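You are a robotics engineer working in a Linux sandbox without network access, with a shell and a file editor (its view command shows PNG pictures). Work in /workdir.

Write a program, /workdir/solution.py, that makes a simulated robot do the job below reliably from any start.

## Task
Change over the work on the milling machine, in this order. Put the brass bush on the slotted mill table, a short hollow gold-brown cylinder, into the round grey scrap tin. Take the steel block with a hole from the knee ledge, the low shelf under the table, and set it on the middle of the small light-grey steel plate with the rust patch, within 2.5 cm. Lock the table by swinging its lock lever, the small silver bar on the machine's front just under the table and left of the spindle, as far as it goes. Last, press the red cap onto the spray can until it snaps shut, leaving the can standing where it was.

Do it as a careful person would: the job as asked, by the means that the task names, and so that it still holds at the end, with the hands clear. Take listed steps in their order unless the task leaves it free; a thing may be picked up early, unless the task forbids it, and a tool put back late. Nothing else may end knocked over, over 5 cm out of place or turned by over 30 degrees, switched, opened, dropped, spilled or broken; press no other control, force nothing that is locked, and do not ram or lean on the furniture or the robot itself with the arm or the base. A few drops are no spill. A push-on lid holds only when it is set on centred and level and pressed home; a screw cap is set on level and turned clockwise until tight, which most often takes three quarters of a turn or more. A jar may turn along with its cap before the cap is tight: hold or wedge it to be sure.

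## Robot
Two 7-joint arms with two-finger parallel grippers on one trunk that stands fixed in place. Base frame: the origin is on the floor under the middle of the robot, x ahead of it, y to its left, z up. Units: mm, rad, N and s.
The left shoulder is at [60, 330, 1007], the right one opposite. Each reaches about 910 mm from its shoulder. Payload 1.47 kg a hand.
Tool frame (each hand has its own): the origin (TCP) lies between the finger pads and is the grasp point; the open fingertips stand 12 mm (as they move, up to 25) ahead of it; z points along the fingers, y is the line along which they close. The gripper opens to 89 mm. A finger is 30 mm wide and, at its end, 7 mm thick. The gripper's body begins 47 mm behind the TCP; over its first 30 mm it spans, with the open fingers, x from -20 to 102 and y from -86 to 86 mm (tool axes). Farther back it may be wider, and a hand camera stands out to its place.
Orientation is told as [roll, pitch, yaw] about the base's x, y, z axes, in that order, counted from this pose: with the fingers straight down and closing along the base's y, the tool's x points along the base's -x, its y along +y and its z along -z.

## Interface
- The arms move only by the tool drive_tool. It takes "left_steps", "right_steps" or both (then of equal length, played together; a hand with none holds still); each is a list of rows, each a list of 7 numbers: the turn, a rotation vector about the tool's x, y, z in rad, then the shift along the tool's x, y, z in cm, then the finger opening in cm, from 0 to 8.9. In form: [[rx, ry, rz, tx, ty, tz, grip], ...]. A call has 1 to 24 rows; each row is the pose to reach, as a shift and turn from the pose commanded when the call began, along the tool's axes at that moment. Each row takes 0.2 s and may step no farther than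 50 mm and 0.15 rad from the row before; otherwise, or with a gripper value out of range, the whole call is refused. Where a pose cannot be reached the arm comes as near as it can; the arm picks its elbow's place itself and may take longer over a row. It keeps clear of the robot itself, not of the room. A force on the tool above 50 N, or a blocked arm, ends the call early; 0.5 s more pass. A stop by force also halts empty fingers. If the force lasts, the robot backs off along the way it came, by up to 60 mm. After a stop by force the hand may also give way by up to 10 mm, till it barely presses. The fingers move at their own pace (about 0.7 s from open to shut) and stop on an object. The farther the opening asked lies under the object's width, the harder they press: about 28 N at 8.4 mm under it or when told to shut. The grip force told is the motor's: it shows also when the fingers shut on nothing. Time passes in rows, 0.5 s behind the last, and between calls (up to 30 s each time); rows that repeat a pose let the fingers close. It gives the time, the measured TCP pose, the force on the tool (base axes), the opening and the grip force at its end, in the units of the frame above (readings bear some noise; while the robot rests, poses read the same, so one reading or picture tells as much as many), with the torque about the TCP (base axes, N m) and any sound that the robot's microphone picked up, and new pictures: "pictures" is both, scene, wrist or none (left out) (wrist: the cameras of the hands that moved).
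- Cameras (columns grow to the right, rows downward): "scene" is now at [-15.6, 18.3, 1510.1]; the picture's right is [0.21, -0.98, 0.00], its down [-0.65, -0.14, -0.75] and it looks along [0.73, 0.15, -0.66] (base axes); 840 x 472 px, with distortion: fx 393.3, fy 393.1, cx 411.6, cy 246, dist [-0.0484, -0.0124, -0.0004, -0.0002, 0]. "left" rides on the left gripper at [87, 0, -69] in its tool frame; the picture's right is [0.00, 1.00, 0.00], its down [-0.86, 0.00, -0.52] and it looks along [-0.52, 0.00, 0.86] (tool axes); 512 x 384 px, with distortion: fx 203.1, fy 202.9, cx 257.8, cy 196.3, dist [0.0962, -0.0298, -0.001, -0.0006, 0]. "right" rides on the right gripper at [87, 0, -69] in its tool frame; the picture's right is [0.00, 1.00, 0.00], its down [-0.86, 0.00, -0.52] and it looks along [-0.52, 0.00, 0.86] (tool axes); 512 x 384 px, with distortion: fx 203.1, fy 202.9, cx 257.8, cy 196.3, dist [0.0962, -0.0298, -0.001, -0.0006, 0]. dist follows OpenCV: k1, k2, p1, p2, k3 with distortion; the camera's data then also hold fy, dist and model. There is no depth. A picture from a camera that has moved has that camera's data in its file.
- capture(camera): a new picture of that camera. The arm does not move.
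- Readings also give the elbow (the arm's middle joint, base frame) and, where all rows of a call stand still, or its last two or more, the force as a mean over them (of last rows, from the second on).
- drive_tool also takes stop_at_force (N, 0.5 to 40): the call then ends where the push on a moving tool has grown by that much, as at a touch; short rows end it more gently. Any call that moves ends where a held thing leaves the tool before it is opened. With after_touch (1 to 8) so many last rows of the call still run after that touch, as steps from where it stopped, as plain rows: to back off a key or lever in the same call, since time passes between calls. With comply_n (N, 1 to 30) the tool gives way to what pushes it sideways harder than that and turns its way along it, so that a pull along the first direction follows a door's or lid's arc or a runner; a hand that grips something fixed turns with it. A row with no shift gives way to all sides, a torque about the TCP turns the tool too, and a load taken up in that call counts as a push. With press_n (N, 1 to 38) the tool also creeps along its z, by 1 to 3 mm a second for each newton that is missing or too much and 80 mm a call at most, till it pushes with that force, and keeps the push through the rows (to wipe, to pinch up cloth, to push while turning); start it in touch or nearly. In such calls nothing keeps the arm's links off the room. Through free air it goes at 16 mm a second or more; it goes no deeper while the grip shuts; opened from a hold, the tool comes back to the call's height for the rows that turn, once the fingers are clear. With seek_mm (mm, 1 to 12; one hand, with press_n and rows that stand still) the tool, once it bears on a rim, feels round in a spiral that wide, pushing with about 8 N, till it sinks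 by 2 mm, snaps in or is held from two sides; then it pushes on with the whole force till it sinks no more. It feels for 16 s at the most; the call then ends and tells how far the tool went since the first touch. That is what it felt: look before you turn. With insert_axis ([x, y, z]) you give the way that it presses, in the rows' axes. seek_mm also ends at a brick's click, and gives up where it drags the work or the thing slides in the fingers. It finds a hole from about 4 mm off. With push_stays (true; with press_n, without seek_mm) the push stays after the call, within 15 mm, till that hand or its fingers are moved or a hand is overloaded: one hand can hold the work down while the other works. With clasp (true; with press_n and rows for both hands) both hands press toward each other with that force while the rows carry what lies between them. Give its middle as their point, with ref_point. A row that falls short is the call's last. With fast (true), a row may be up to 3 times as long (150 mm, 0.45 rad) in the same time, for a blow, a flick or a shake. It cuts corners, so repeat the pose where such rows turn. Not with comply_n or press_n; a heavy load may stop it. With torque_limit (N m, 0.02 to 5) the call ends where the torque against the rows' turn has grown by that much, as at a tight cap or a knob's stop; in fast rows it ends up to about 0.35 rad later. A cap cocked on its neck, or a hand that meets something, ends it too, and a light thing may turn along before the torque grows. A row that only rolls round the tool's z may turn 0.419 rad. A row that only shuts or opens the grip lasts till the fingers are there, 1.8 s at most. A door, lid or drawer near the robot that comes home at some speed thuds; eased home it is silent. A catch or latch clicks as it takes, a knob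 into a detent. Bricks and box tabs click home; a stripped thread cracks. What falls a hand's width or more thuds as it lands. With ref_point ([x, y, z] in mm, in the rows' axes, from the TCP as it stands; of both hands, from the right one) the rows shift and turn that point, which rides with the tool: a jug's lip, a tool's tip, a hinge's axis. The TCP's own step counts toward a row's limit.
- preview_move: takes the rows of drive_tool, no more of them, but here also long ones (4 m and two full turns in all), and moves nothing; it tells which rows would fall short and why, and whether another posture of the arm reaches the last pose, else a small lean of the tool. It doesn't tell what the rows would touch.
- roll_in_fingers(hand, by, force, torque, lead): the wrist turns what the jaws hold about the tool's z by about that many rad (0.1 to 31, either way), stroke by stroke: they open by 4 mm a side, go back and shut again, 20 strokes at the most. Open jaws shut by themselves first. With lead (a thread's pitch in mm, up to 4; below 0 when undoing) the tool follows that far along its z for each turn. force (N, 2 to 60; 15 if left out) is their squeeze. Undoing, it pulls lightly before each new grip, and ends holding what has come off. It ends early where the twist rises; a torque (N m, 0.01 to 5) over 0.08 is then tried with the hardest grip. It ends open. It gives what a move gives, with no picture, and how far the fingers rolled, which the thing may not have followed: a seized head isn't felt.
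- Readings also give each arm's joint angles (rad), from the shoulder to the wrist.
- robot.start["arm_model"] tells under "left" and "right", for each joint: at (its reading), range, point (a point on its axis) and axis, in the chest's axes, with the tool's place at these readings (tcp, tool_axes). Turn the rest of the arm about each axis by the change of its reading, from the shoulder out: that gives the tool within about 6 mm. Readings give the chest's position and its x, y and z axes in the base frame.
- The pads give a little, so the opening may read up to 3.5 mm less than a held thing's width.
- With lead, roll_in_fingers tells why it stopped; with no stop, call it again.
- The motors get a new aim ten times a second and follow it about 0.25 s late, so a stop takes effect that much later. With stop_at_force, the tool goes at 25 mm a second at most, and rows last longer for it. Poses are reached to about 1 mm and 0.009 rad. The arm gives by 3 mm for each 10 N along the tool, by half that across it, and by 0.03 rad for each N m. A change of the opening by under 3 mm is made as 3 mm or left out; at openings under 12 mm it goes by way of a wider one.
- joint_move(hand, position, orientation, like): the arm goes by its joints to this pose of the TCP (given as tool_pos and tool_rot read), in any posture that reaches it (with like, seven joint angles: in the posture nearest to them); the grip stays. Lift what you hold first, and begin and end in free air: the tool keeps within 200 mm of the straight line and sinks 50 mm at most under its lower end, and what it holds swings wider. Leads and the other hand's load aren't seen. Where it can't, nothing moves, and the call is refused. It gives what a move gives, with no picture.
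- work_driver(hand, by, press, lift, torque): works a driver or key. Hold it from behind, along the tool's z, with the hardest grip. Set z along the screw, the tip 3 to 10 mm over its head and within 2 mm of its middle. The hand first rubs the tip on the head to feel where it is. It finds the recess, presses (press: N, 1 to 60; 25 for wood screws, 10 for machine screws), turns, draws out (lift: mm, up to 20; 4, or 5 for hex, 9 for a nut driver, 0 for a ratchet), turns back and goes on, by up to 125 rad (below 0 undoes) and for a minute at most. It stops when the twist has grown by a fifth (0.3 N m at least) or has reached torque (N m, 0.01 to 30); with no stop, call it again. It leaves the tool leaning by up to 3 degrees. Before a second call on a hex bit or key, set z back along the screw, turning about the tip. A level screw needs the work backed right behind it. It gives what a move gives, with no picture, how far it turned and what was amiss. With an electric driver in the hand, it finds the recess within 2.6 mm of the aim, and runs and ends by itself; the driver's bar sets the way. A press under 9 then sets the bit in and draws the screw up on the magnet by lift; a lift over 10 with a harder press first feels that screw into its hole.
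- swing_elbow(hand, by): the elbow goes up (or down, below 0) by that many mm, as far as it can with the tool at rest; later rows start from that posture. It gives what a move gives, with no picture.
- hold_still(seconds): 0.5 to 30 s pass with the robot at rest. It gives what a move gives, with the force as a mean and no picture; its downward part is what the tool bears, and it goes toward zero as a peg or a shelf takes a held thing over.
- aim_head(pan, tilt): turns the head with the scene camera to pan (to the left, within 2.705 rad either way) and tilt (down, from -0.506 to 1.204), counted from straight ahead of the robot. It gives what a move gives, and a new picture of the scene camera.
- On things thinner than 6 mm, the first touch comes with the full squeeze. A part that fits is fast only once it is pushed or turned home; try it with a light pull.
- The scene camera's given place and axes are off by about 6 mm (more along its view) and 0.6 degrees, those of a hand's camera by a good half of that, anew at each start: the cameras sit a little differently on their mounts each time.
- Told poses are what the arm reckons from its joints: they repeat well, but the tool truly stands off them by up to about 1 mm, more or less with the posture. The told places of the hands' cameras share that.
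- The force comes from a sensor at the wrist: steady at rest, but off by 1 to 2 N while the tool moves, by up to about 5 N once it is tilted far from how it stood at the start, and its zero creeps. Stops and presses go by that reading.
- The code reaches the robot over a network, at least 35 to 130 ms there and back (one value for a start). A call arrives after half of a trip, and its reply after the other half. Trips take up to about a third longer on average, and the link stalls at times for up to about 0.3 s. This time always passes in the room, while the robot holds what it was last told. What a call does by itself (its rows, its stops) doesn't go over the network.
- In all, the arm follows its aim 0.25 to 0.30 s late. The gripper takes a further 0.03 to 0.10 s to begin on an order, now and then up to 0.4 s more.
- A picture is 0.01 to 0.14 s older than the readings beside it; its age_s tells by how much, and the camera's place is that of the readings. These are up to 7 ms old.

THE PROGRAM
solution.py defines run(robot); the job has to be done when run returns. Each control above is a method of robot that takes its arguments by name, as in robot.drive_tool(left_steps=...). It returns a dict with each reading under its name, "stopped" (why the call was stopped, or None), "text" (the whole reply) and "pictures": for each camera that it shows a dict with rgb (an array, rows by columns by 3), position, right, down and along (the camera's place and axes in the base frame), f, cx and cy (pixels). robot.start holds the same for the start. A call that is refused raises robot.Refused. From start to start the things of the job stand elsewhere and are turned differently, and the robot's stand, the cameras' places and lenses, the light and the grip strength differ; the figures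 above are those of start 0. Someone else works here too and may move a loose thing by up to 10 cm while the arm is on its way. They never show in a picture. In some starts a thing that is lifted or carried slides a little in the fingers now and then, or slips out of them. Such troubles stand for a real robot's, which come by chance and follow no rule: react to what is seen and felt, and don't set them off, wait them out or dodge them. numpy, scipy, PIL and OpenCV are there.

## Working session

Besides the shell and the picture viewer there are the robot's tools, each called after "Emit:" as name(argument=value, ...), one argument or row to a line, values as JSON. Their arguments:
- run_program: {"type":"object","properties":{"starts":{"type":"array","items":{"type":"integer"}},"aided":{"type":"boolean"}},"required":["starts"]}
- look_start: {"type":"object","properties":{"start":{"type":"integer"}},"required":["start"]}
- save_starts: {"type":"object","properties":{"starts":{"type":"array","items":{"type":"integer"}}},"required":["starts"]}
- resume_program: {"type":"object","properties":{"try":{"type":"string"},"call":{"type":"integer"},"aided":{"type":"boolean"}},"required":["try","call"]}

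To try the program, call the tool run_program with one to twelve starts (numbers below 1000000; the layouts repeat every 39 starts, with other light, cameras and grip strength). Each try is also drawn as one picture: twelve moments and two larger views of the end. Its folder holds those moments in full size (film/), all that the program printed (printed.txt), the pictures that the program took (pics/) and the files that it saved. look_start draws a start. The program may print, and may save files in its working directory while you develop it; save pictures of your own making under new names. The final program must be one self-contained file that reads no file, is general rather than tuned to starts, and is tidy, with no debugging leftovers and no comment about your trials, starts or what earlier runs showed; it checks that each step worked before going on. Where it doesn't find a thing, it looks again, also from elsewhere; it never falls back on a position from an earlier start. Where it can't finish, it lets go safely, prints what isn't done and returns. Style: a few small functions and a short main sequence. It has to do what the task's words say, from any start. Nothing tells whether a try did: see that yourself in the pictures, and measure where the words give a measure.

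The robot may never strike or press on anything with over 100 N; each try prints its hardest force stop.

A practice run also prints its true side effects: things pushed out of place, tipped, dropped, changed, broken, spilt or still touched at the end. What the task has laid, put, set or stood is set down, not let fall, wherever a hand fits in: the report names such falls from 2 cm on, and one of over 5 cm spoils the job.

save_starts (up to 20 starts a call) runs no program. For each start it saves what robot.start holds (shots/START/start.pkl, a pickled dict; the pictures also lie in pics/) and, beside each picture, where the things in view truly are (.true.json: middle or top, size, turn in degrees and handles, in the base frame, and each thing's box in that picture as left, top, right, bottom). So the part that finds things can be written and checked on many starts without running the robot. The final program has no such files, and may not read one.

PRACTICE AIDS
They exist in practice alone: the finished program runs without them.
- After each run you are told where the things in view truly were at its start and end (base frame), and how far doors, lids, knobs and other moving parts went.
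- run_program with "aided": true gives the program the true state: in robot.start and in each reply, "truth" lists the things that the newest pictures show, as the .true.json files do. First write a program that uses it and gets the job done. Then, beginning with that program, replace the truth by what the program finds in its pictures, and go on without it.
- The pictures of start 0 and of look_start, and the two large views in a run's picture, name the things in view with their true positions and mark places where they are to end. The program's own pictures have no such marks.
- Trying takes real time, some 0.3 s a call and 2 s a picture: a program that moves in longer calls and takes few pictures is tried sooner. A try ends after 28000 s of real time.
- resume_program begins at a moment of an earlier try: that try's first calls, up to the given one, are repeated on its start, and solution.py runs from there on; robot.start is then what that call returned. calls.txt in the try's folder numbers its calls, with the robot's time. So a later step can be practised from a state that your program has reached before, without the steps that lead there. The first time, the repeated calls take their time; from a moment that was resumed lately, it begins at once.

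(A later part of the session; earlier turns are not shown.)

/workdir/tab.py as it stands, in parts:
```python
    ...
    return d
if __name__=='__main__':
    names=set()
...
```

```bash
cd /workdir; mkdir -p v; cat > mont.py <<'E'
import pickle,sys,cv2,numpy as np
def load(s): return pickle.load(open(f'shots/{s}/start.pkl','rb'))
def montage(ims,cols,out,labels=None):
    h=max(i.shape[0] for i in ims); w=max(i.shape[1] for i in ims)
    rows=(len(ims)+cols-1)//cols
    M=np.zeros((rows*h,cols*w,3),np.uint8)
    for k,i in enumerate(ims):
        i=i.copy()
        if labels: cv2.putText(i,str(labels[k]),(4,18),0,0.6,(255,255,0),2)
        M[k//cols*h:k//cols*h+i.shape[0],k%cols*w:k%cols*w+i.shape[1]]=i
    cv2.imwrite(out,M[...,::-1])
if __name__=='__main__':
    cam=sys.argv[1]; ss=[int(a) for a in sys.argv[3:]]
    montage([load(s)['pictures'][cam]['rgb'] for s in ss],2 if cam=='scene' else 3,sys.argv[2],ss)
E
python3 mont.py scene v/a.png 0 7 20 22 23 10; python3 mont.py scene v/b.png 31 35 19 24 5 8
python3 -c "
from mont import *
for s in range(40):
    d=load(s); print(s,d['left_tool_pos'],d['left_tool_rot'],d['right_tool_pos'],d['right_tool_rot'],d['head pan, tilt'],d['chest position'], round(d['pictures']['scene']['f']), round(d['pictures']['left']['f']))
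"
```

```text
0 [331.6, 207.6, 1267.1] [0.002, 0.002, -0.002] [303.5, -102.4, 1278.5] [0.0, 0.0, 0.0] [0.209, 0.726] [0.1, -0.1, 1007.0] 393 203
1 [262.4, 185.2, 1314.8] [0.002, -0.002, 0.002] [382.0, -85.1, 1212.6] [0.0, 0.0, 0.0] [0.157, 0.749] [0.0, 0.0, 1007.2] 410 203
2 [350.1, 175.7, 1271.2] [0.0, 0.0, 0.0] [305.6, -93.4, 1281.0] [-0.003, 0.002, -0.002] [-0.056, 0.726] [0.1, 0.0, 1007.2] 390 203
3 [274.3, 165.6, 1284.2] [0.0, 0.0, 0.0] [310.3, -81.8, 1237.6] [0.002, 0.0, -0.002] [0.068, 0.857] [0.2, -0.2, 1006.9] 433 203
4 [332.5, 206.9, 1247.4] [0.0, 0.0, 0.0] [313.5, -65.7, 1248.1] [0.002, 0.0, 0.0] [0.18, 0.667] [0.1, 0.2, 1007.0] 394 203
5 [354.7, 166.2, 1241.0] [0.0, 0.0, 0.0] [310.9, -77.4, 1252.3] [0.002, 0.0, -0.002] [-0.147, 0.754] [0.0, -0.1, 1007.0] 440 203
6 [272.3, 169.1, 1290.2] [0.0, 0.0, 0.0] [376.0, -108.8, 1212.6] [0.0, 0.0, 0.0] [-0.04, 0.616] [-0.1, -0.1, 1007.0] 423 203
7 [318.5, -27.4, 1212.6] [0.0, 0.0, 0.0] [261.2, -382.6, 1293.0] [0.002, 0.002, 0.0] [-0.433, 0.642] [-0.0, -0.0, 1007.1] 418 203
8 [335.8, 201.0, 1258.2] [0.002, 0.0, 0.0] [313.8, -67.1, 1270.3] [0.004, -0.002, -0.003] [0.11, 0.864] [0.1, -0.2, 1007.0] 394 203
9 [331.8, 207.2, 1235.7] [0.0, 0.0, 0.0] [385.8, -66.3, 1213.7] [0.0, 0.0, 0.0] [0.295, 0.654] [0.1, 0.1, 1007.1] 450 203
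10 [275.8, 164.0, 1320.1] [0.002, 0.0, 0.002] [311.6, -76.3, 1239.1] [0.0, -0.005, -0.004] [0.253, 0.785] [-0.2, -0.3, 1007.0] 390 203
11 [258.1, 188.2, 1297.6] [0.0, -0.002, -0.002] [319.3, -34.0, 1245.8] [0.002, 0.0, -0.004] [0.248, 0.648] [0.1, -0.1, 1007.1] 419 203
12 [286.6, 142.9, 1290.1] [-0.003, -0.002, 0.002] [305.5, -99.2, 1277.6] [0.0, 0.002, -0.002] [0.143, 0.881] [0.1, 0.0, 1006.9] 434 203
13 [291.3, 132.6, 1284.8] [0.0, 0.0, -0.002] [312.7, -70.6, 1263.2] [0.002, 0.001, -0.002] [0.129, 0.911] [0.0, -0.1, 1007.0] 402 203
14 [243.8, 559.5, 1282.2] [0.0, 0.0, 0.002] [374.5, -115.0, 1213.5] [0.0, 0.0, 0.0] [0.134, 0.812] [0.0, -0.1, 1007.1] 415 203
15 [246.0, 557.1, 1299.2] [-0.002, 0.003, 0.001] [381.7, -87.5, 1212.7] [-0.002, 0.0, -0.002] [0.138, 0.661] [-0.1, -0.2, 1006.9] 437 203
16 [332.0, 206.7, 1260.1] [0.002, 0.0, 0.0] [378.1, -100.5, 1212.4] [0.0, 0.0, 0.0] [0.089, 0.609] [0.2, 0.1, 1007.0] 390 203
17 [258.1, 190.0, 1331.1] [-0.003, -0.002, -0.001] [311.8, -73.8, 1282.9] [0.0, 0.0, 0.0] [0.255, 0.654] [0.2, 0.1, 1007.0] 393 203
18 [220.8, 576.4, 1243.3] [0.0, 0.0, 0.0] [319.6, -21.7, 1212.5] [0.0, 0.0, 0.0] [0.204, 0.649] [-0.0, 0.0, 1007.1] 410 203
19 [295.8, 256.9, 1235.2] [0.0, 0.0, 0.0] [387.4, -55.9, 1211.8] [0.0, 0.002, 0.0] [0.18, 0.829] [0.1, 0.1, 1007.1] 446 203
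20 [320.0, -9.8, 1211.9] [0.0, 0.0, 0.0] [269.5, -375.5, 1283.3] [-0.002, 0.002, 0.004] [-0.7, 0.759] [0.1, -0.0, 1007.1] 431 203
21 [341.9, 191.4, 1277.3] [-0.002, 0.0, 0.0] [316.6, -50.6, 1235.7] [0.0, 0.0, 0.0] [0.154, 0.829] [0.0, -0.0, 1006.9] 400 203
22 [264.0, 181.5, 1307.7] [0.0, 0.0, 0.0] [307.4, -88.6, 1288.7] [0.0, 0.0, 0.003] [0.016, 0.826] [0.1, 0.0, 1006.9] 430 203
23 [346.5, 182.5, 1257.0] [0.0, 0.0, 0.0] [383.6, -79.7, 1212.8] [0.0, 0.002, 0.002] [0.283, 0.593] [0.1, 0.0, 1007.0] 387 203
24 [330.0, 211.4, 1267.5] [-0.002, 0.0, -0.002] [386.3, -65.3, 1212.6] [0.0, 0.0, -0.002] [0.216, 0.888] [0.1, -0.0, 1007.1] 412 203
25 [279.3, 156.6, 1324.9] [0.0, 0.0, -0.002] [362.9, -146.6, 1213.4] [-0.002, 0.0, 0.0] [0.094, 0.815] [-0.0, 0.1, 1007.1] 451 203
26 [229.0, 570.1, 1288.0] [0.0, 0.0, -0.002] [318.9, -31.3, 1270.9] [0.0, 0.0, 0.0] [0.284, 0.681] [-0.0, 0.0, 1007.1] 412 203
27 [344.1, 185.7, 1248.5] [0.0, 0.0, -0.002] [309.0, -86.5, 1281.5] [0.0, 0.002, -0.004] [0.168, 0.691] [0.1, 0.0, 1007.0] 409 203
28 [296.4, 256.1, 1271.5] [0.002, 0.0, 0.0] [318.9, -31.4, 1212.9] [0.0, 0.0, 0.0] [0.082, 0.744] [0.1, -0.2, 1007.2] 424 203
29 [320.2, 224.9, 1287.0] [0.0, 0.0, -0.002] [313.6, -66.8, 1268.9] [-0.002, 0.0, -0.002] [0.188, 0.803] [-0.2, 0.1, 1007.2] 395 203
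30 [305.5, 244.8, 1212.5] [0.0, 0.0, 0.0] [314.0, -63.3, 1235.7] [0.002, 0.0, -0.002] [-0.087, 0.75] [-0.2, 0.1, 1007.2] 391 203
31 [259.9, 187.1, 1293.5] [0.0, 0.0, 0.0] [308.0, -85.1, 1286.4] [0.0, 0.002, 0.002] [0.201, 0.565] [0.1, 0.0, 1007.2] 389 203
32 [312.7, 237.0, 1277.8] [0.0, -0.002, 0.001] [369.2, -130.8, 1240.4] [0.0, 0.0, 0.0] [-0.127, 0.733] [-0.1, 0.2, 1007.1] 391 203
33 [273.1, 167.5, 1303.5] [0.0, 0.0, 0.0] [310.1, -79.6, 1276.5] [0.0, 0.0, 0.0] [-0.077, 0.59] [-0.0, 0.0, 1006.9] 388 203
34 [338.4, 196.9, 1247.2] [0.0, 0.002, -0.002] [360.9, -152.2, 1212.7] [0.0, 0.0, 0.0] [-0.162, 0.766] [-0.1, -0.0, 1007.0] 435 203
35 [318.3, 636.1, 1213.3] [-0.002, 0.0, 0.0] [302.3, -106.6, 1269.2] [0.0, -0.002, -0.002] [0.194, 0.73] [0.0, -0.1, 1007.2] 452 203
36 [270.5, 170.8, 1308.1] [-0.002, -0.002, 0.0] [308.5, -83.4, 1264.9] [0.0, 0.0, -0.002] [0.047, 0.785] [-0.1, -0.1, 1007.1] 434 203
37 [351.4, 172.5, 1235.3] [-0.001, 0.0, 0.0] [382.3, -83.2, 1212.5] [0.0, 0.0, 0.0] [-0.054, 0.817] [-0.1, 0.1, 1007.1] 405 203
38 [338.9, 196.0, 1268.8] [0.0, 0.0, 0.0] [380.7, -91.8, 1212.7] [0.0, 0.0, 0.0] [-0.112, 0.747] [0.2, -0.2, 1006.9] 393 203
39 [276.9, 161.2, 1325.8] [0.0, 0.0, -0.001] [305.3, -98.2, 1258.4] [0.0, 0.0, 0.0] [0.216, 0.691] [-0.1, -0.1, 1007.1] 389 203
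```

View /workdir/v/a.png

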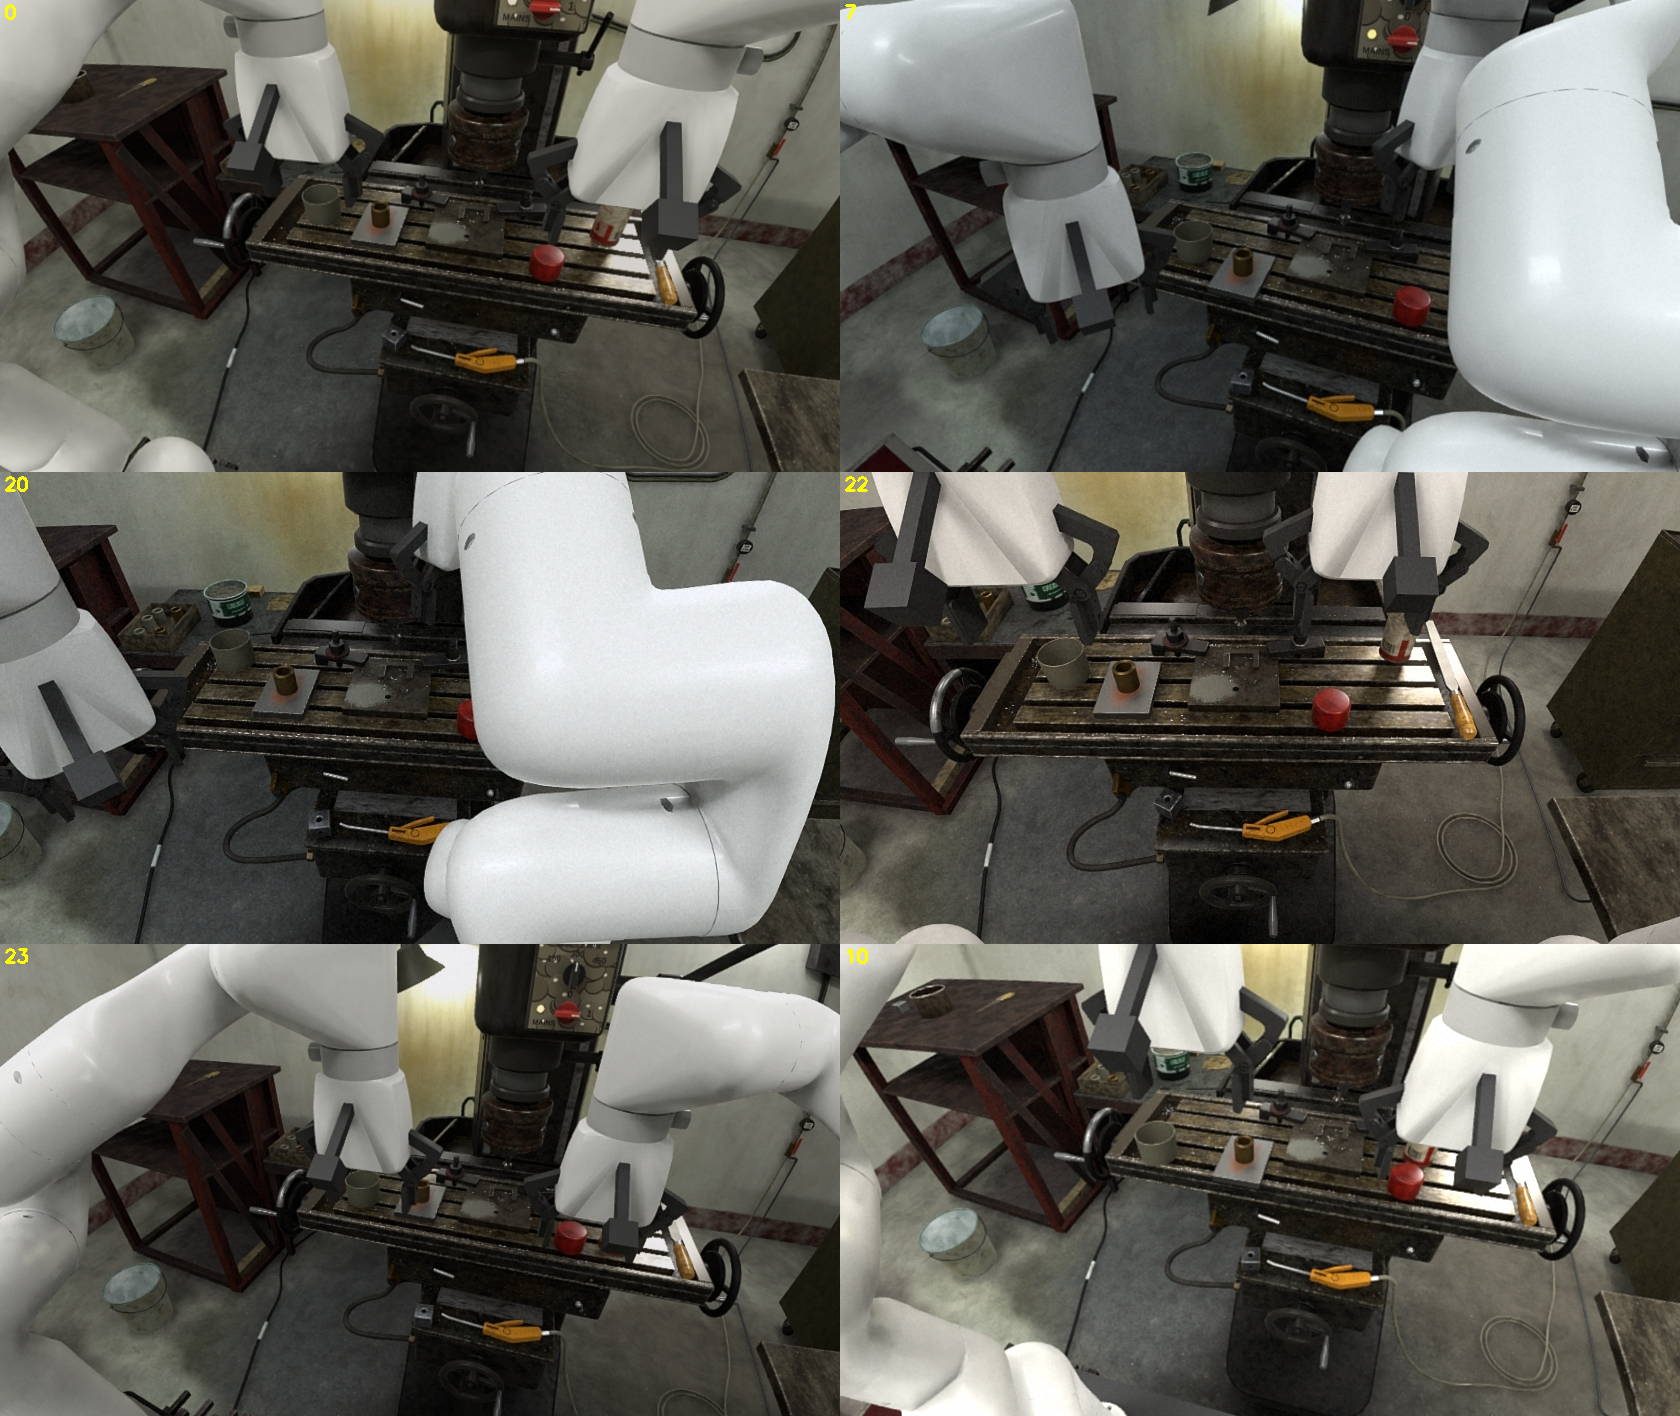

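View /workdir/v/b.png

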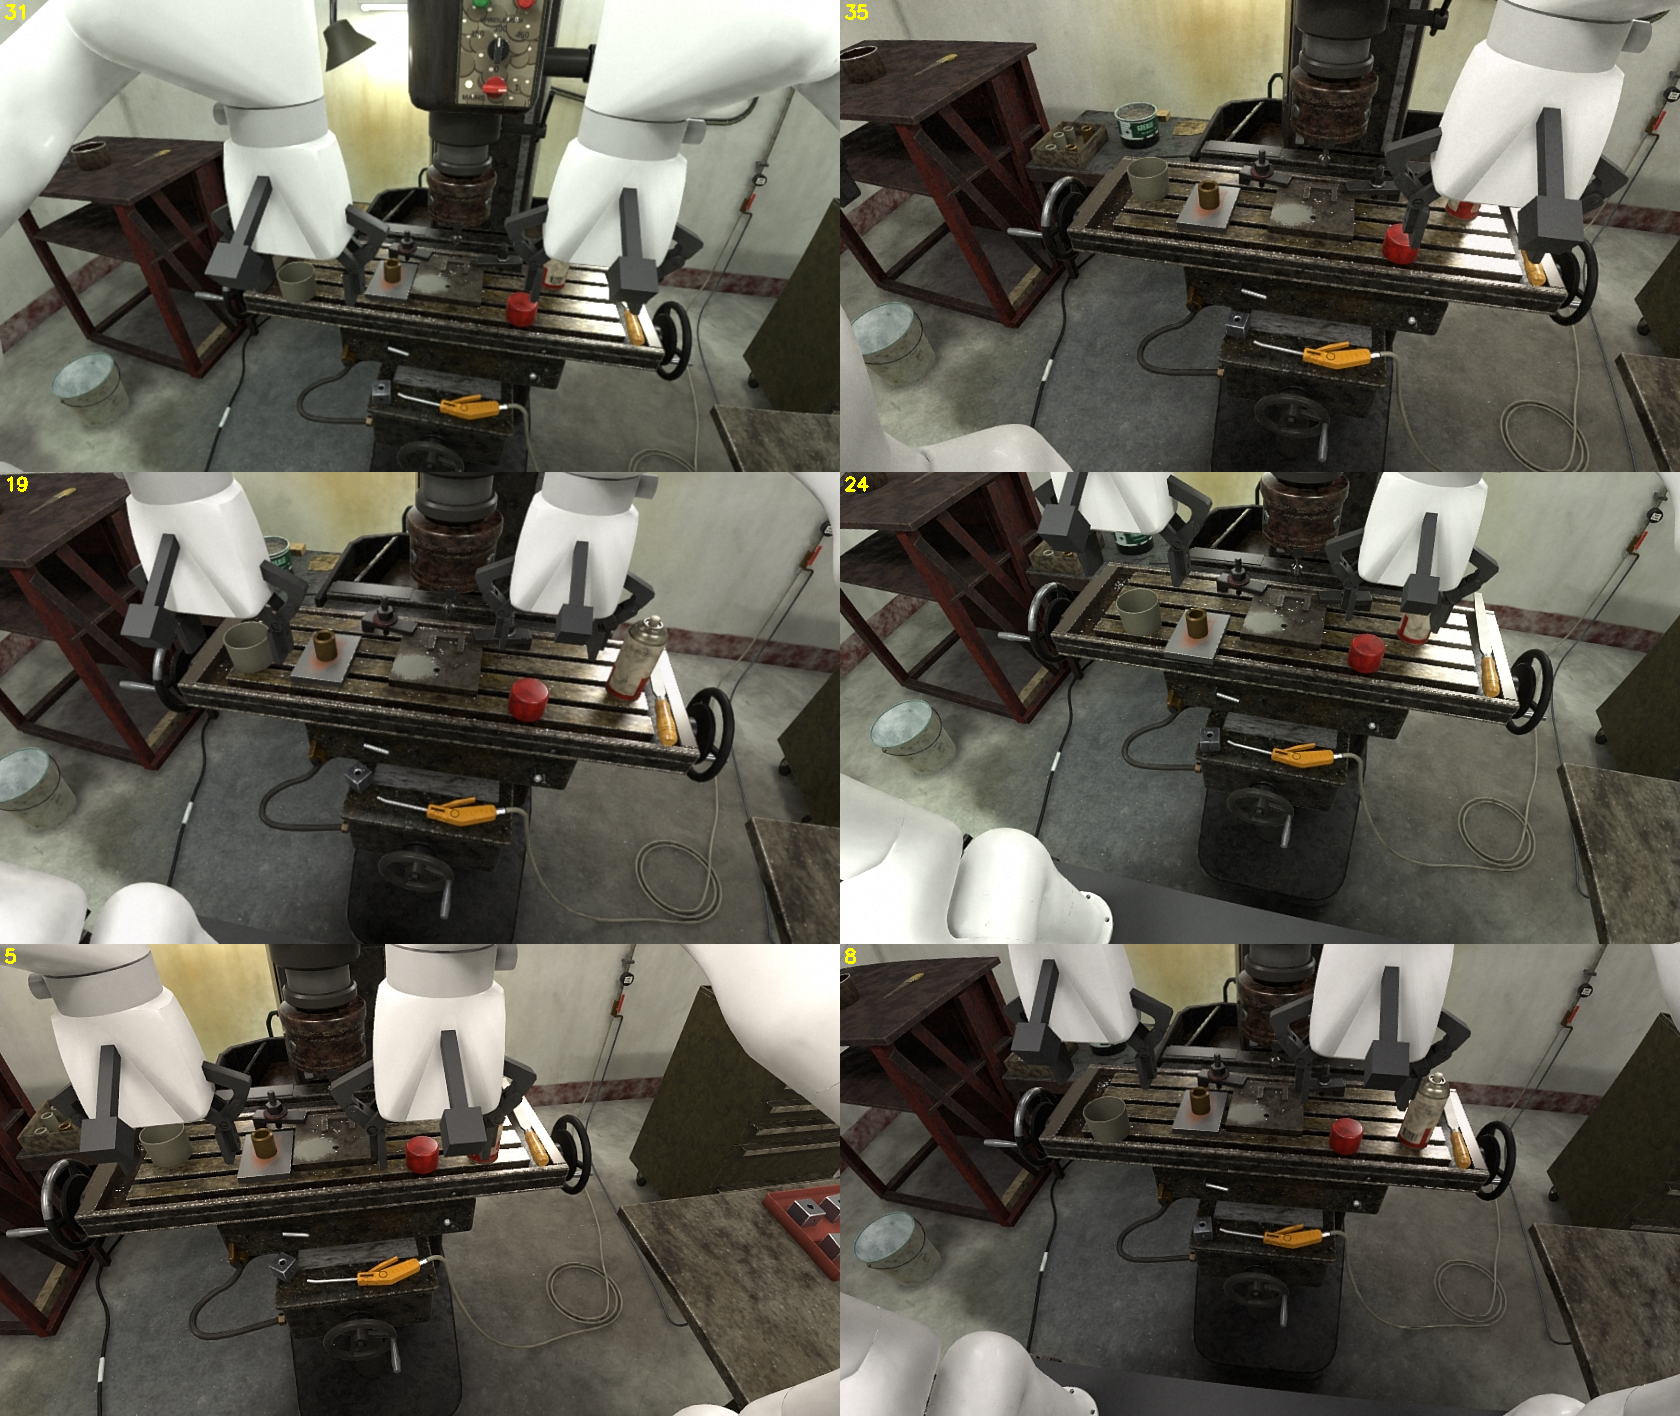

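```bash
cd /workdir; mkdir -p dev; cat > dev/base.py <<'E'
import numpy as np, cv2, pickle, math
from scipy.spatial.transform import Rotation as Rot
R0=np.diag([-1.,1.,-1.])
def rmat(rpy): return Rot.from_euler('xyz',rpy).as_matrix()@R0
def rpy_of(R): return Rot.from_matrix(R@R0).as_euler('xyz').tolist()
def orient(yaw=0.,tilt=0.,spin=0.):
    "tilt>0: fingers lean forward (along heading yaw); spin about the tool z"
    return Rot.from_euler('z',yaw).as_matrix()@Rot.from_euler('y',-tilt).as_matrix()@R0@Rot.from_euler('z',spin).as_matrix()
class Bot:
    def __init__(s,robot):
        s.r=robot; s.last=robot.start; s.grip={h:robot.start[h+'_gripper_width']/10 for h in('left','right')}
        s.grip={h:min(8.9,g) for h,g in s.grip.items()}; s.n=0; s.log=[]
    def pose(s,h): return np.array(s.last[h+'_tool_pos']),rmat(s.last[h+'_tool_rot'])
    def keep(s,rep,tag=''):
        if 'left_tool_pos' in rep: s.last=rep
        for c,p in (rep.get('pictures') or {}).items():
            s.log.append(dict(tag=tag,cam=c,pic=p,rep={k:v for k,v in rep.items() if k!='pictures'}))
        return rep
    def save(s): pickle.dump(s.log,open('log.pkl','wb'))
    def move(s,h,p,R=None,grip=None,step=40.,**kw):
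        if grip is not None: s.grip[h]=grip
        for _ in range(4):
            p0,Rc=s.pose(h); Rt=Rc if R is None else R
            d=Rc.T@(np.array(p,float)-p0); rv=Rot.from_matrix(Rc.T@Rt).as_rotvec()
            n=max(1,math.ceil(np.linalg.norm(d)/step),math.ceil(np.linalg.norm(rv)/0.13))
            rows=[[*(rv*k/n),*(d*k/n/10),s.grip[h]] for k in range(1,min(n,24)+1)]
            rep=s.keep(s.r.drive_tool(**{h+'_steps':[[float(x) for x in r] for r in rows]},**kw))
            if n<=24 or rep['stopped']: break
        p0,_=s.pose(h)
        print(h,'->',np.round(p,0),'err',np.round(p0-p,1),'stop',rep['stopped'],'F',rep[h+'_ft_force'],'w',rep[h+'_gripper_width'],'q',rep[h+'_joint angles'],'elb',rep[h+'_elbow'])
        return rep
    def snap(s,cam,tag=''): return s.keep(s.r.capture(camera=cam),tag)
    def head(s,pan,tilt,tag=''): return s.keep(s.r.aim_head(pan=pan,tilt=tilt),tag)
E
cat > dev/mk.sh <<'E'
#!/bin/bash
cat /workdir/dev/base.py "$@" > /workdir/solution.py
E
chmod +x dev/mk.sh
cat > dev/e1.py <<'E'
def run(robot):
    b=Bot(robot)
    print(b.move('left',[300,560,1250],orient(0,0))['text'])
    b.move('right',[300,-560,1250],orient(0,0))
    print(b.head(0,0.75,'h0')['text'])
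    b.head(0,0.15,'h1')
    b.head(0.6,0.6,'h2')
    b.head(-0.6,0.6,'h3')
    b.head(0,1.2,'h4')
    b.move('left',[420,400,1150],orient(-0.9,1.0)); print(b.snap('left','l0')['text'])
    b.move('left',[420,400,1300],orient(-0.9,2.0)); b.snap('left','l1')
    b.move('left',[400,400,1100],orient(-0.5,0.8))
    b.move('left',[380,380,900],orient(-0.9,1.2)); b.snap('left','l2')
    b.move('left',[400,170,860],orient(0,1.1)); b.snap('left','l3'); b.head(0.2,0.9,'h5')
    b.move('left',[440,160,830],orient(0,1.4)); b.snap('left','l4')
    b.move('left',[380,380,900],orient(0,1.0))
    b.move('left',[380,380,1200],orient(0,0.5))
    b.move('left',[630,300,1120],orient(0,0.5)); b.snap('left','l5')
    b.move('left',[680,383,1060],orient(0,0.3)); b.snap('left','l6'); b.head(0.3,0.5,'h6')
    b.move('right',[420,-400,1150],orient(0.7,1.0)); b.snap('right','r0')
    b.move('right',[420,-450,1300],orient(0.8,2.0)); b.snap('right','r1')
    b.move('right',[450,-300,1200],orient(0,1.0))
    b.move('right',[650,-270,1170],orient(0,1.2)); b.snap('right','r2'); b.head(-0.3,0.5,'h7')
    b.move('right',[650,-270,1100],orient(0,1.57)); b.snap('right','r3'); b.snap('scene','h8')
    b.save()
E
dev/mk.sh dev/e1.py
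```

```text
(no output)
```

Emit:
run_program(
  starts=[0],
  aided=true,
)

```text
start 0: the program ran to its end; ended at 42 s after 37 calls; force stops 0; side effects: none; picture: runs/003_start0/film.png
truly, at the start (base frame, mm): blind bush middle [665.0, 235.0, 978.0], turned -90.0 degrees; scrap tin middle [684.0, 383.0, 970.0], turned -37.0 degrees; half-chamfered steel block middle [509.0, 170.0, 746.0], turned -115.0 degrees; steel plate middle [665.0, 235.0, 948.0], turned -90.0 degrees; table lock lever middle [570.0, 165.0, 815.0], turned to 0.0 degrees (shut 0.0, open 70.0); penetrating oil can middle [745.0, -270.0, 1021.0], turned -165.0 degrees; mains switch middle [558.0, -25.0, 1422.0], turned to 90.0 degrees (shut 0.0, open 90.0); speed dial middle [558.0, -25.0, 1475.0], turned to 0.0 degrees (shut -50.0, open 50.0); quill lock lever middle [693.0, -98.0, 1332.0], turned to 0.0 degrees (shut 0.0, open 80.0); quill middle [725.0, 30.0, 1292.0], slid to -0.0 (shut 0.0, open 60.0); lid middle [605.0, -130.0, 963.0], turned -90.0 degrees; spindle middle [725.0, 30.0, 1168.0], turned to 0.0 degrees (shut 0.0, open 360.0)
truly, at the end (base frame, mm): blind bush middle [665.0, 235.0, 978.0], turned -90.0 degrees; scrap tin middle [684.0, 383.0, 970.0], turned -37.0 degrees; half-chamfered steel block middle [509.0, 170.0, 746.0], turned -115.0 degrees; steel plate middle [665.0, 235.0, 948.0], turned -90.0 degrees; table lock lever middle [570.0, 165.0, 815.0], turned to 0.0 degrees (shut 0.0, open 70.0); penetrating oil can middle [745.0, -270.0, 1021.0], turned -165.0 degrees; steel slug middle [673.0, 368.0, 948.0], turned -37.0 degrees; steel slug middle [696.0, 398.0, 948.0], turned -37.0 degrees; steel slug middle [699.0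, 371.0, 948.0], turned -37.0 degrees; lid middle [605.0, -130.0, 963.0], turned -90.0 degrees; left table handwheel middle [658.0, 585.0, 873.0], turned to 0.0 degrees (shut 0.0, open 360.0); quill lock lever middle [693.0, -98.0, 1332.0], turned to 0.0 degrees (shut 0.0, open 80.0); spindle middle [725.0, 30.0, 1168.0], turned to 0.0 degrees (shut 0.0, open 360.0); saddle lock lever middle [563.0, -172.0, 805.0], turned to 0.0 degrees (shut 0.0, open 70.0); right table handwheel middle [678.0, -486.0, 858.0], turned to 0.0 degrees (shut 0.0, open 360.0); mill table middle [699.0, 54.0, 911.0], slid to 0.0 (shut -60.0, open 60.0)
truly, parts that move: table lock lever turns from 0 (shut) to 70 (open) degrees: 0 at the start, 0 to 0 on the way, 0 at the end; mains switch turns from 0 (shut) to 90 (open) degrees: 90 at the start, 90 to 90 on the way, 90 at the end; speed dial turns from -50 (shut) to 50 (open) degrees: 0 at the start, 0 to 0 on the way, 0 at the end; quill lock lever turns from 0 (shut) to 80 (open) degrees: 0 at the start, 0 to 0 on the way, 0 at the end; quill slides from 0 (shut) to 60 (open) mm: -0 at the start, -0 to -0 on the way, -0 at the end; spindle turns from 0 (shut) to 360 (open) degrees: 0 at the start, 0 to 0 on the way, 0 at the end; left table handwheel turns from 0 (shut) to 360 (open) degrees: 0 at the start, 0 to 0 on the way, 0 at the end; mill table slides from -60 (shut) to 60 (open) mm: 0 at the start, 0 to 0 on the way, 0 at the end
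1 -1.288e+02] stop None F [0.2, 0.0, 0.2] w 88.9 q [2.939, -2.016, 0.658, 2.234, -1.63, 2.613, -3.061] elb [330.1, 417.9, 918.1]
left -> [ 400  400 1100] err [13.  -0.6 49.6] stop None F [-0.2, 0.1, 0.5] w 88.9 q [2.955, -2.018, 0.649, 2.32, -1.686, 2.717, -2.993] elb [331.0, 413.9, 917.9]
left -> [380 380 900] err [ 33.   19.5 249.8] stop None F [-0.1, 0.1, 0.5] w 88.9 q [2.953, -2.018, 0.649, 2.32, -1.686, 2.717, -2.993] elb [331.0, 413.9, 917.9]
left -> [400 170 860] err [ 13.  229.5 289.8] stop None F [-0.1, 0.2, 0.6] w 88.9 q [2.953, -2.018, 0.649, 2.32, -1.686, 2.717, -2.993] elb [331.0, 413.9, 917.9]
left -> [440 160 830] err [-27.  239.5 319.8] stop None F [-0.1, 0.0, 0.4] w 88.9 q [2.953, -2.018, 0.649, 2.32, -1.686, 2.717, -2.993] elb [331.0, 413.9, 917.9]
left -> [380 380 900] err [ 33.   19.5 249.8] stop None F [-0.2, 0.1, 0.6] w 88.9 q [2.953, -2.018, 0.649, 2.32, -1.686, 2.717, -2.993] elb [331.0, 413.9, 917.9]
left -> [ 380  380 1200] err [-0.2  0.3 -0.5] stop None F [0.0, 0.7, 0.5] w 88.9 q [2.374, -1.562, -0.091, 2.037, -1.382, 2.716, -2.026] elb [274.2, 530.0, 1062.0]
left -> [ 630  300 1120] err [-0.1 -2.1  1.9] stop None F [0.2, 0.1, 0.7] w 88.9 q [2.524, -1.684, -0.569, 1.77, -2.058, 2.255, -2.454] elb [318.1, 478.0, 1017.9]
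left -> [ 680  383 1060] err [0.6 0.3 0.2] stop None F [-0.1, -0.4, 0.6] w 88.9 q [2.487, -1.681, -0.621, 1.475, -2.1, 2.225, -2.69] elb [313.0, 486.0, 1018.0]
right -> [ 420 -400 1150] err [-25.6 -34.2  24.1] stop stopped in row 10 (right hand): the arm was blocked (forearm on something outside); the commanded pose is now the measured one F [-0.7, 0.3, 1.2] w 88.9 q [1.487, -1.801, -0.473, 2.203, -1.045, 1.785, -2.981] elb [58.9, -626.8, 985.1]
right -> [ 420 -450 1300] err [ -25.6   16.3 -125.8] stop stopped in row 1 (right hand): the arm was blocked (forearm on something outside); the commanded pose is now the measured one F [-0.8, 0.2, 1.0] w 88.9 q [1.408, -1.758, -0.52, 2.211, -1.0, 1.716, -3.014] elb [38.0, -626.9, 997.1]
right -> [ 450 -300 1200] err [-0.2 -0.1 -0.3] stop None F [-1.2, 0.1, 1.6] w 88.9 q [1.435, -1.36, -0.524, 2.473, -1.415, 1.405, -2.14] elb [47.9, -608.0, 1113.1]
right -> [ 650 -270 1170] err [0.  1.2 0.6] stop None F [-0.9, 0.0, 2.0] w 88.9 q [1.798, -1.171, -1.094, 2.154, -2.018, 1.063, -1.969] elb [163.9, -573.0, 1142.7]
right -> [ 650 -270 1100] err [ 0.1 -0.3  0.2] stop None F [-1.5, 0.6, 1.8] w 88.9 q [1.742, -1.323, -1.351, 2.386, -2.834, 1.004, -1.534] elb [158.0, -597.9, 1090.0]
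```

```bash
cd /workdir; ls runs/003_start0 runs/003_start0/pics; head -c 5000 runs/003_start0/printed.txt; cat runs/003_start0/calls.txt | cut -c1-150 | head -20
```

```text
runs/003_start0:
calls.txt
film
film.png
log.pkl
pics
printed.txt
solution.py

runs/003_start0/pics:
000_left.json
000_left.png
000_right.json
000_right.png
000_scene.json
000_scene.png
004_scene.json
004_scene.png
005_scene.json
005_scene.png
006_scene.json
006_scene.png
007_scene.json
007_scene.png
008_scene.json
008_scene.png
010_left.json
010_left.png
012_left.json
012_left.png
016_left.json
016_left.png
018_left.json
018_left.png
019_scene.json
019_scene.png
021_left.json
021_left.png
026_left.json
026_left.png
028_left.json
028_left.png
029_scene.json
029_scene.png
031_right.json
031_right.png
033_right.json
033_right.png
037_right.json
037_right.png
038_scene.json
038_scene.png
040_right.json
040_right.png
041_scene.json
041_scene.png
left -> [ 300  560 1250] err [-0.3  0.1 -0.1] stop None F [0.2, -0.2, 0.3] w 88.9 q [1.377, -1.025, -0.6, 1.374, -0.911, 2.487, -2.906] elb [44.9, 559.0, 1196.1]
clock: 2.4
left_tool_pos: [299.7, 560.1, 1249.9]
left_tool_rot: [-0.002, 0.0, -0.004]
left_ft_force: [0.2, -0.2, 0.3]
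left_moment: [0.01, 0.03, 0.0]
left_gripper_width: 88.9
left_finger_force: 0.1
left_joint angles: [1.377, -1.025, -0.6, 1.374, -0.911, 2.487, -2.906]
left_elbow: [44.9, 559.0, 1196.1]
right_tool_pos: [303.5, -102.6, 1278.5]
right_tool_rot: [0.0, 0.0, 0.0]
right_ft_force: [0.1, -0.2, 0.2]
right_moment: [0.03, 0.02, -0.01]
right_gripper_width: 88.9
right_finger_force: 0.1
right_joint angles: [0.696, -0.229, 0.042, 1.34, 0.01, 2.03, -2.4]
right_elbow: [47.0, -337.9, 1304.1]
left joints allow a turn about the tool's z of: [0.349, -6.283]
chest position: [0.1, -0.2, 1007.0]
chest axes: [[1.0, 0.0, 0.0], [0.0, 1.0, 0.0001], [0.0, -0.0001, 1.0]]
head pan, tilt: [0.209, 0.726]
right -> [ 300 -560 1250] err [ 0.4  0.7 -0.5] stop None F [-0.4, 0.6, 0.7] w 88.9 q [1.361, -1.018, -0.611, 1.379, -0.897, 2.471, -2.909] elb [42.9, -558.0, 1197.9]
clock: 6.7
left_tool_pos: [299.8, 559.9, 1250.0]
left_tool_rot: [0.002, 0.002, -0.003]
left_ft_force: [-0.4, 0.0, 0.1]
left_moment: [-0.01, -0.06, 0.0]
left_gripper_width: 88.9
left_finger_force: 0.1
left_joint angles: [1.377, -1.023, -0.599, 1.375, -0.913, 2.487, -2.908]
left_elbow: [45.1, 559.1, 1197.2]
right_tool_pos: [299.8, -559.9, 1250.3]
right_tool_rot: [0.0, 0.0, -0.002]
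right_ft_force: [0.0, 0.1, 0.2]
right_moment: [-0.01, 0.0, 0.0]
right_gripper_width: 88.9
right_finger_force: 0.0
right_joint angles: [1.36, -1.014, -0.609, 1.377, -0.901, 2.473, -2.915]
right_elbow: [41.9, -557.0, 1199.0]
chest position: [0.1, -0.1, 1007.0]
chest axes: [[1.0, 0.0, 0.0], [0.0, 1.0, 0.0], [0.0, 0.0, 1.0]]
head pan, tilt: [0.0, 0.75]
left -> [ 420  400 1150] err [0.8 0.3 1. ] stop None F [0.1, -0.2, 0.6] w 88.9 q [2.904, -2.014, 0.604, 2.21, -1.618, 2.686, -3.054] elb [328.2, 424.9, 919.9]
taken
left -> [ 420  400 1300] err [-1.000e+00  1.000e-01 -1.288e+02] stop None F [0.2, 0.0, 0.2] w 88.9 q [2.939, -2.016, 0.658, 2.234, -1.63, 2.613, -3.061] elb [330.1, 417.9, 918.1]
left -> [ 400  400 1100] err [13.  -0.6 49.6] stop None F [-0.2, 0.1, 0.5] w 88.9 q [2.955, -2.018, 0.649, 2.32, -1.686, 2.717, -2.993] elb [331.0, 413.9, 917.9]
left -> [380 380 900] err [ 33.   19.5 249.8] stop None F [-0.1, 0.1, 0.5] w 88.9 q [2.953, -2.018, 0.649, 2.32, -1.686, 2.717, -2.993] elb [331.0, 413.9, 917.9]
left -> [400 170 860] err [ 13.  229.5 289.8] stop None F [-0.1, 0.2, 0.6] w 88.9 q [2.953, -2.018, 0.649, 2.32, -1.686, 2.717, -2.993] elb [331.0, 413.9, 917.9]
left -> [440 160 830] err [-27.  239.5 319.8] stop None F [-0.1, 0.0, 0.4] w 88.9 q [2.953, -2.018, 0.649, 2.32, -1.686, 2.717, -2.993] elb [331.0, 413.9, 917.9]
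left -> [380 380 900] err [ 33.   19.5 249.8] stop None F [-0.2, 0.1, 0.6] w 88.9 q [2.953, -2.018, 0.649, 2.32, -1.686, 2.717, -2.993] elb [331.0, 413.9, 917.9]
left -> [ 380  380 1200] err [-0.2  0.3 -0.5] stop None F [0.0, 0.7, 0.5] w 88.9 q [2.374, -1.562, -0.091, 2.037, -1.382, 2.716, -2.026] elb [274.2, 530.0, 1062.0]
left -> [ 630  300 1120] err [-0.1 -2.1  1.9] stop None F [0.2, 0.1, 0.7] w 88.9 q [2.524, -1.684, -0.569, 1.77, -2.058, 2.255, -2.454] elb [318.1, 478.0, 1017.9]
left -> [ 680  383 1060] err [0.6 0.3 0.2] stop None F [-0.1, -0.4, 0.6] w 88.9 q [2.487, -1.681, -0.621, 1.475, -2.1, 2.225, -2.69] elb [313.0, 486.0, 1018.0]
right -> [ 420 -400 1150] err [-25.6 -34.2  24.1] stop stopped in row 10 (right hand): the arm was blocked (forearm on something outside); the commanded pose is now the measured one F [-0.7, 0.3, 1.2] w 88.9 q [1.487, -1.801, -0.473, 2.203, -1.045, 1.785, -2.981] elb [58.9, -626.8, 985.1]
right -> [ 420 -450 1300] err [ -25.6   16.3 -125.8] stop stopped in row 1 (right hand): the arm was blocked (forearm on something outside); the commanded pose is now the measured one F [-0.8, 0.2, 1.0] w 88.9 q [1.408, -1.758, -0.52, 2.211, -1.0, 1.716, -3.014] elb [38.0, -626.9, 997.1]
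right -> [ 450 -300 1200] err [-0.2 -0.1 -0.3] stop None F [-1.2, 0.1, 1.6] w 88.9 q [1.435, -1.36, -0.524, 2.473, -1.415, 1.405, -2.14] elb [47.9, -608.0, 1113.1]
right -> [ 650 -270 1170] err [0.  1.2 0.6] stop None F [-0.9, 0.0, 2.0] w 88.9 q [1.798, -1.171, -1.094, 2.154, -2.018, 1.063, -1.969] elb [163.9, -573.0, 1142.7]
right -> [ 650 -270 1100] err [ 0.1 -0.3  0.2] stop None F [-1.5, 0.6, 1.8] w 88.9 q [1.742, -1.323, -1.351, 2.386, -2.834, 1.004, -1.534] elb [158.0, -597.9, 1090.0]
1 2.4 s drive_tool
2 5.5 s drive_tool
3 6.7 s aim_head
4 8.3 s aim_head
5 9.8 s aim_head
6 11.7 s aim_head
7 13.2 s aim_head
8 16.8 s drive_tool
9 16.9 s capture
10 17.9 s drive_tool
11 18.0 s capture
12 19.1 s drive_tool
13 19.9 s drive_tool
14 20.0 s capture
15 20.9 s drive_tool
16 21.1 s capture
17 22.4 s aim_head
18 23.2 s drive_tool
19 23.3 s capture
20 24.2 s drive_tool
```

View /workdir/runs/003_start0/film.png

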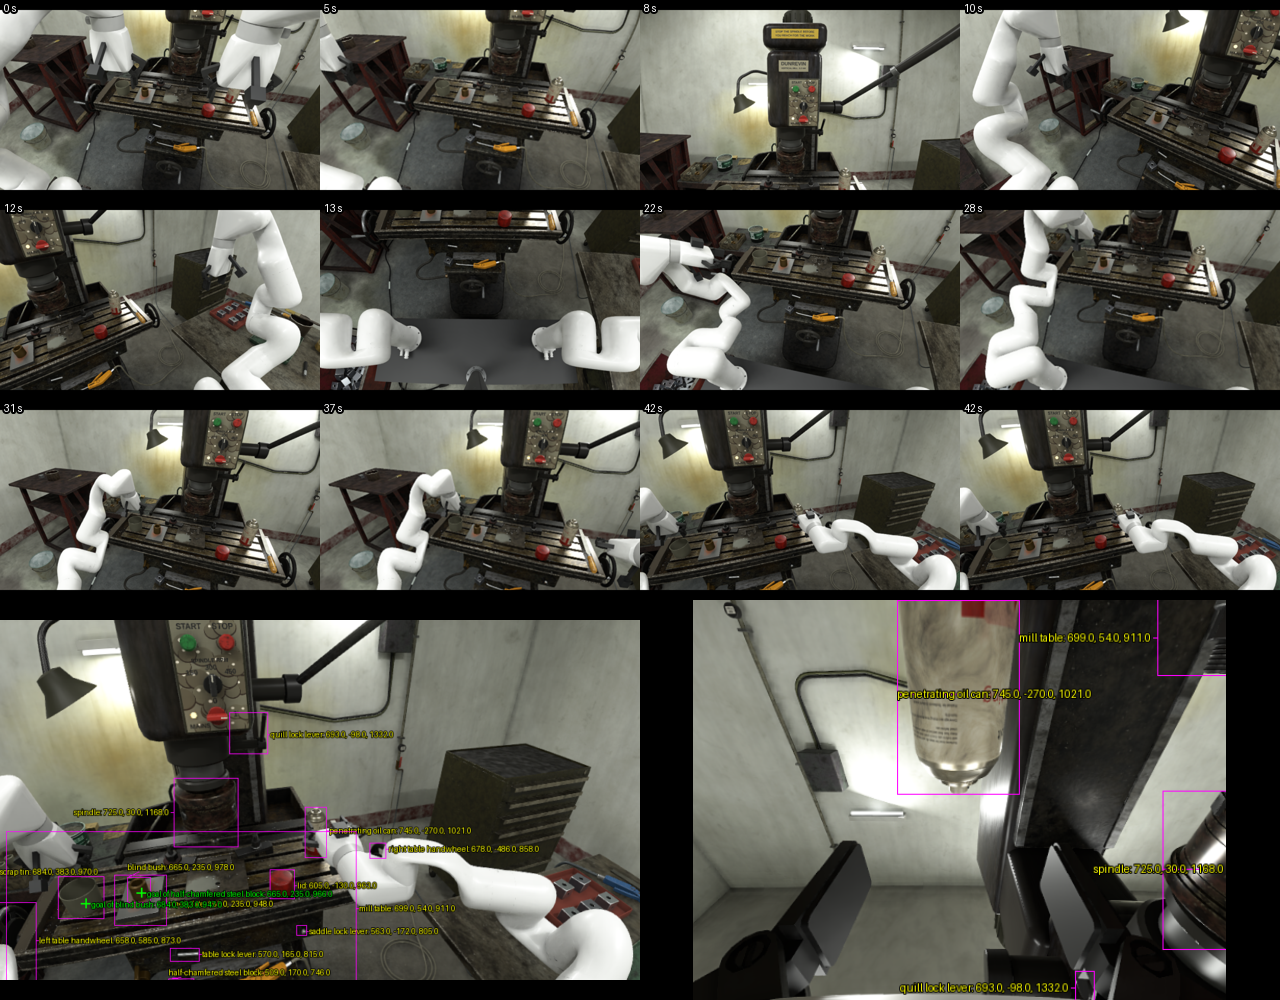

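```bash
cd /workdir; cat > mm.py <<'E'
import sys,cv2
from mont import montage
out=sys.argv[1]; cols=int(sys.argv[2]); fs=sys.argv[3:]
montage([cv2.imread(f)[...,::-1] for f in fs],cols,out,[f.split('/')[-1][:-4] for f in fs])
E
P=runs/003_start0/pics; python3 mm.py v/a.png 2 $P/004_scene.png $P/005_scene.png $P/006_scene.png $P/007_scene.png $P/008_scene.png $P/041_scene.png; python3 mm.py v/b.png 3 $P/010_left.png $P/026_left.png $P/028_left.png $P/031_right.png $P/037_right.png $P/040_right.png
```

```text
(no output)
```

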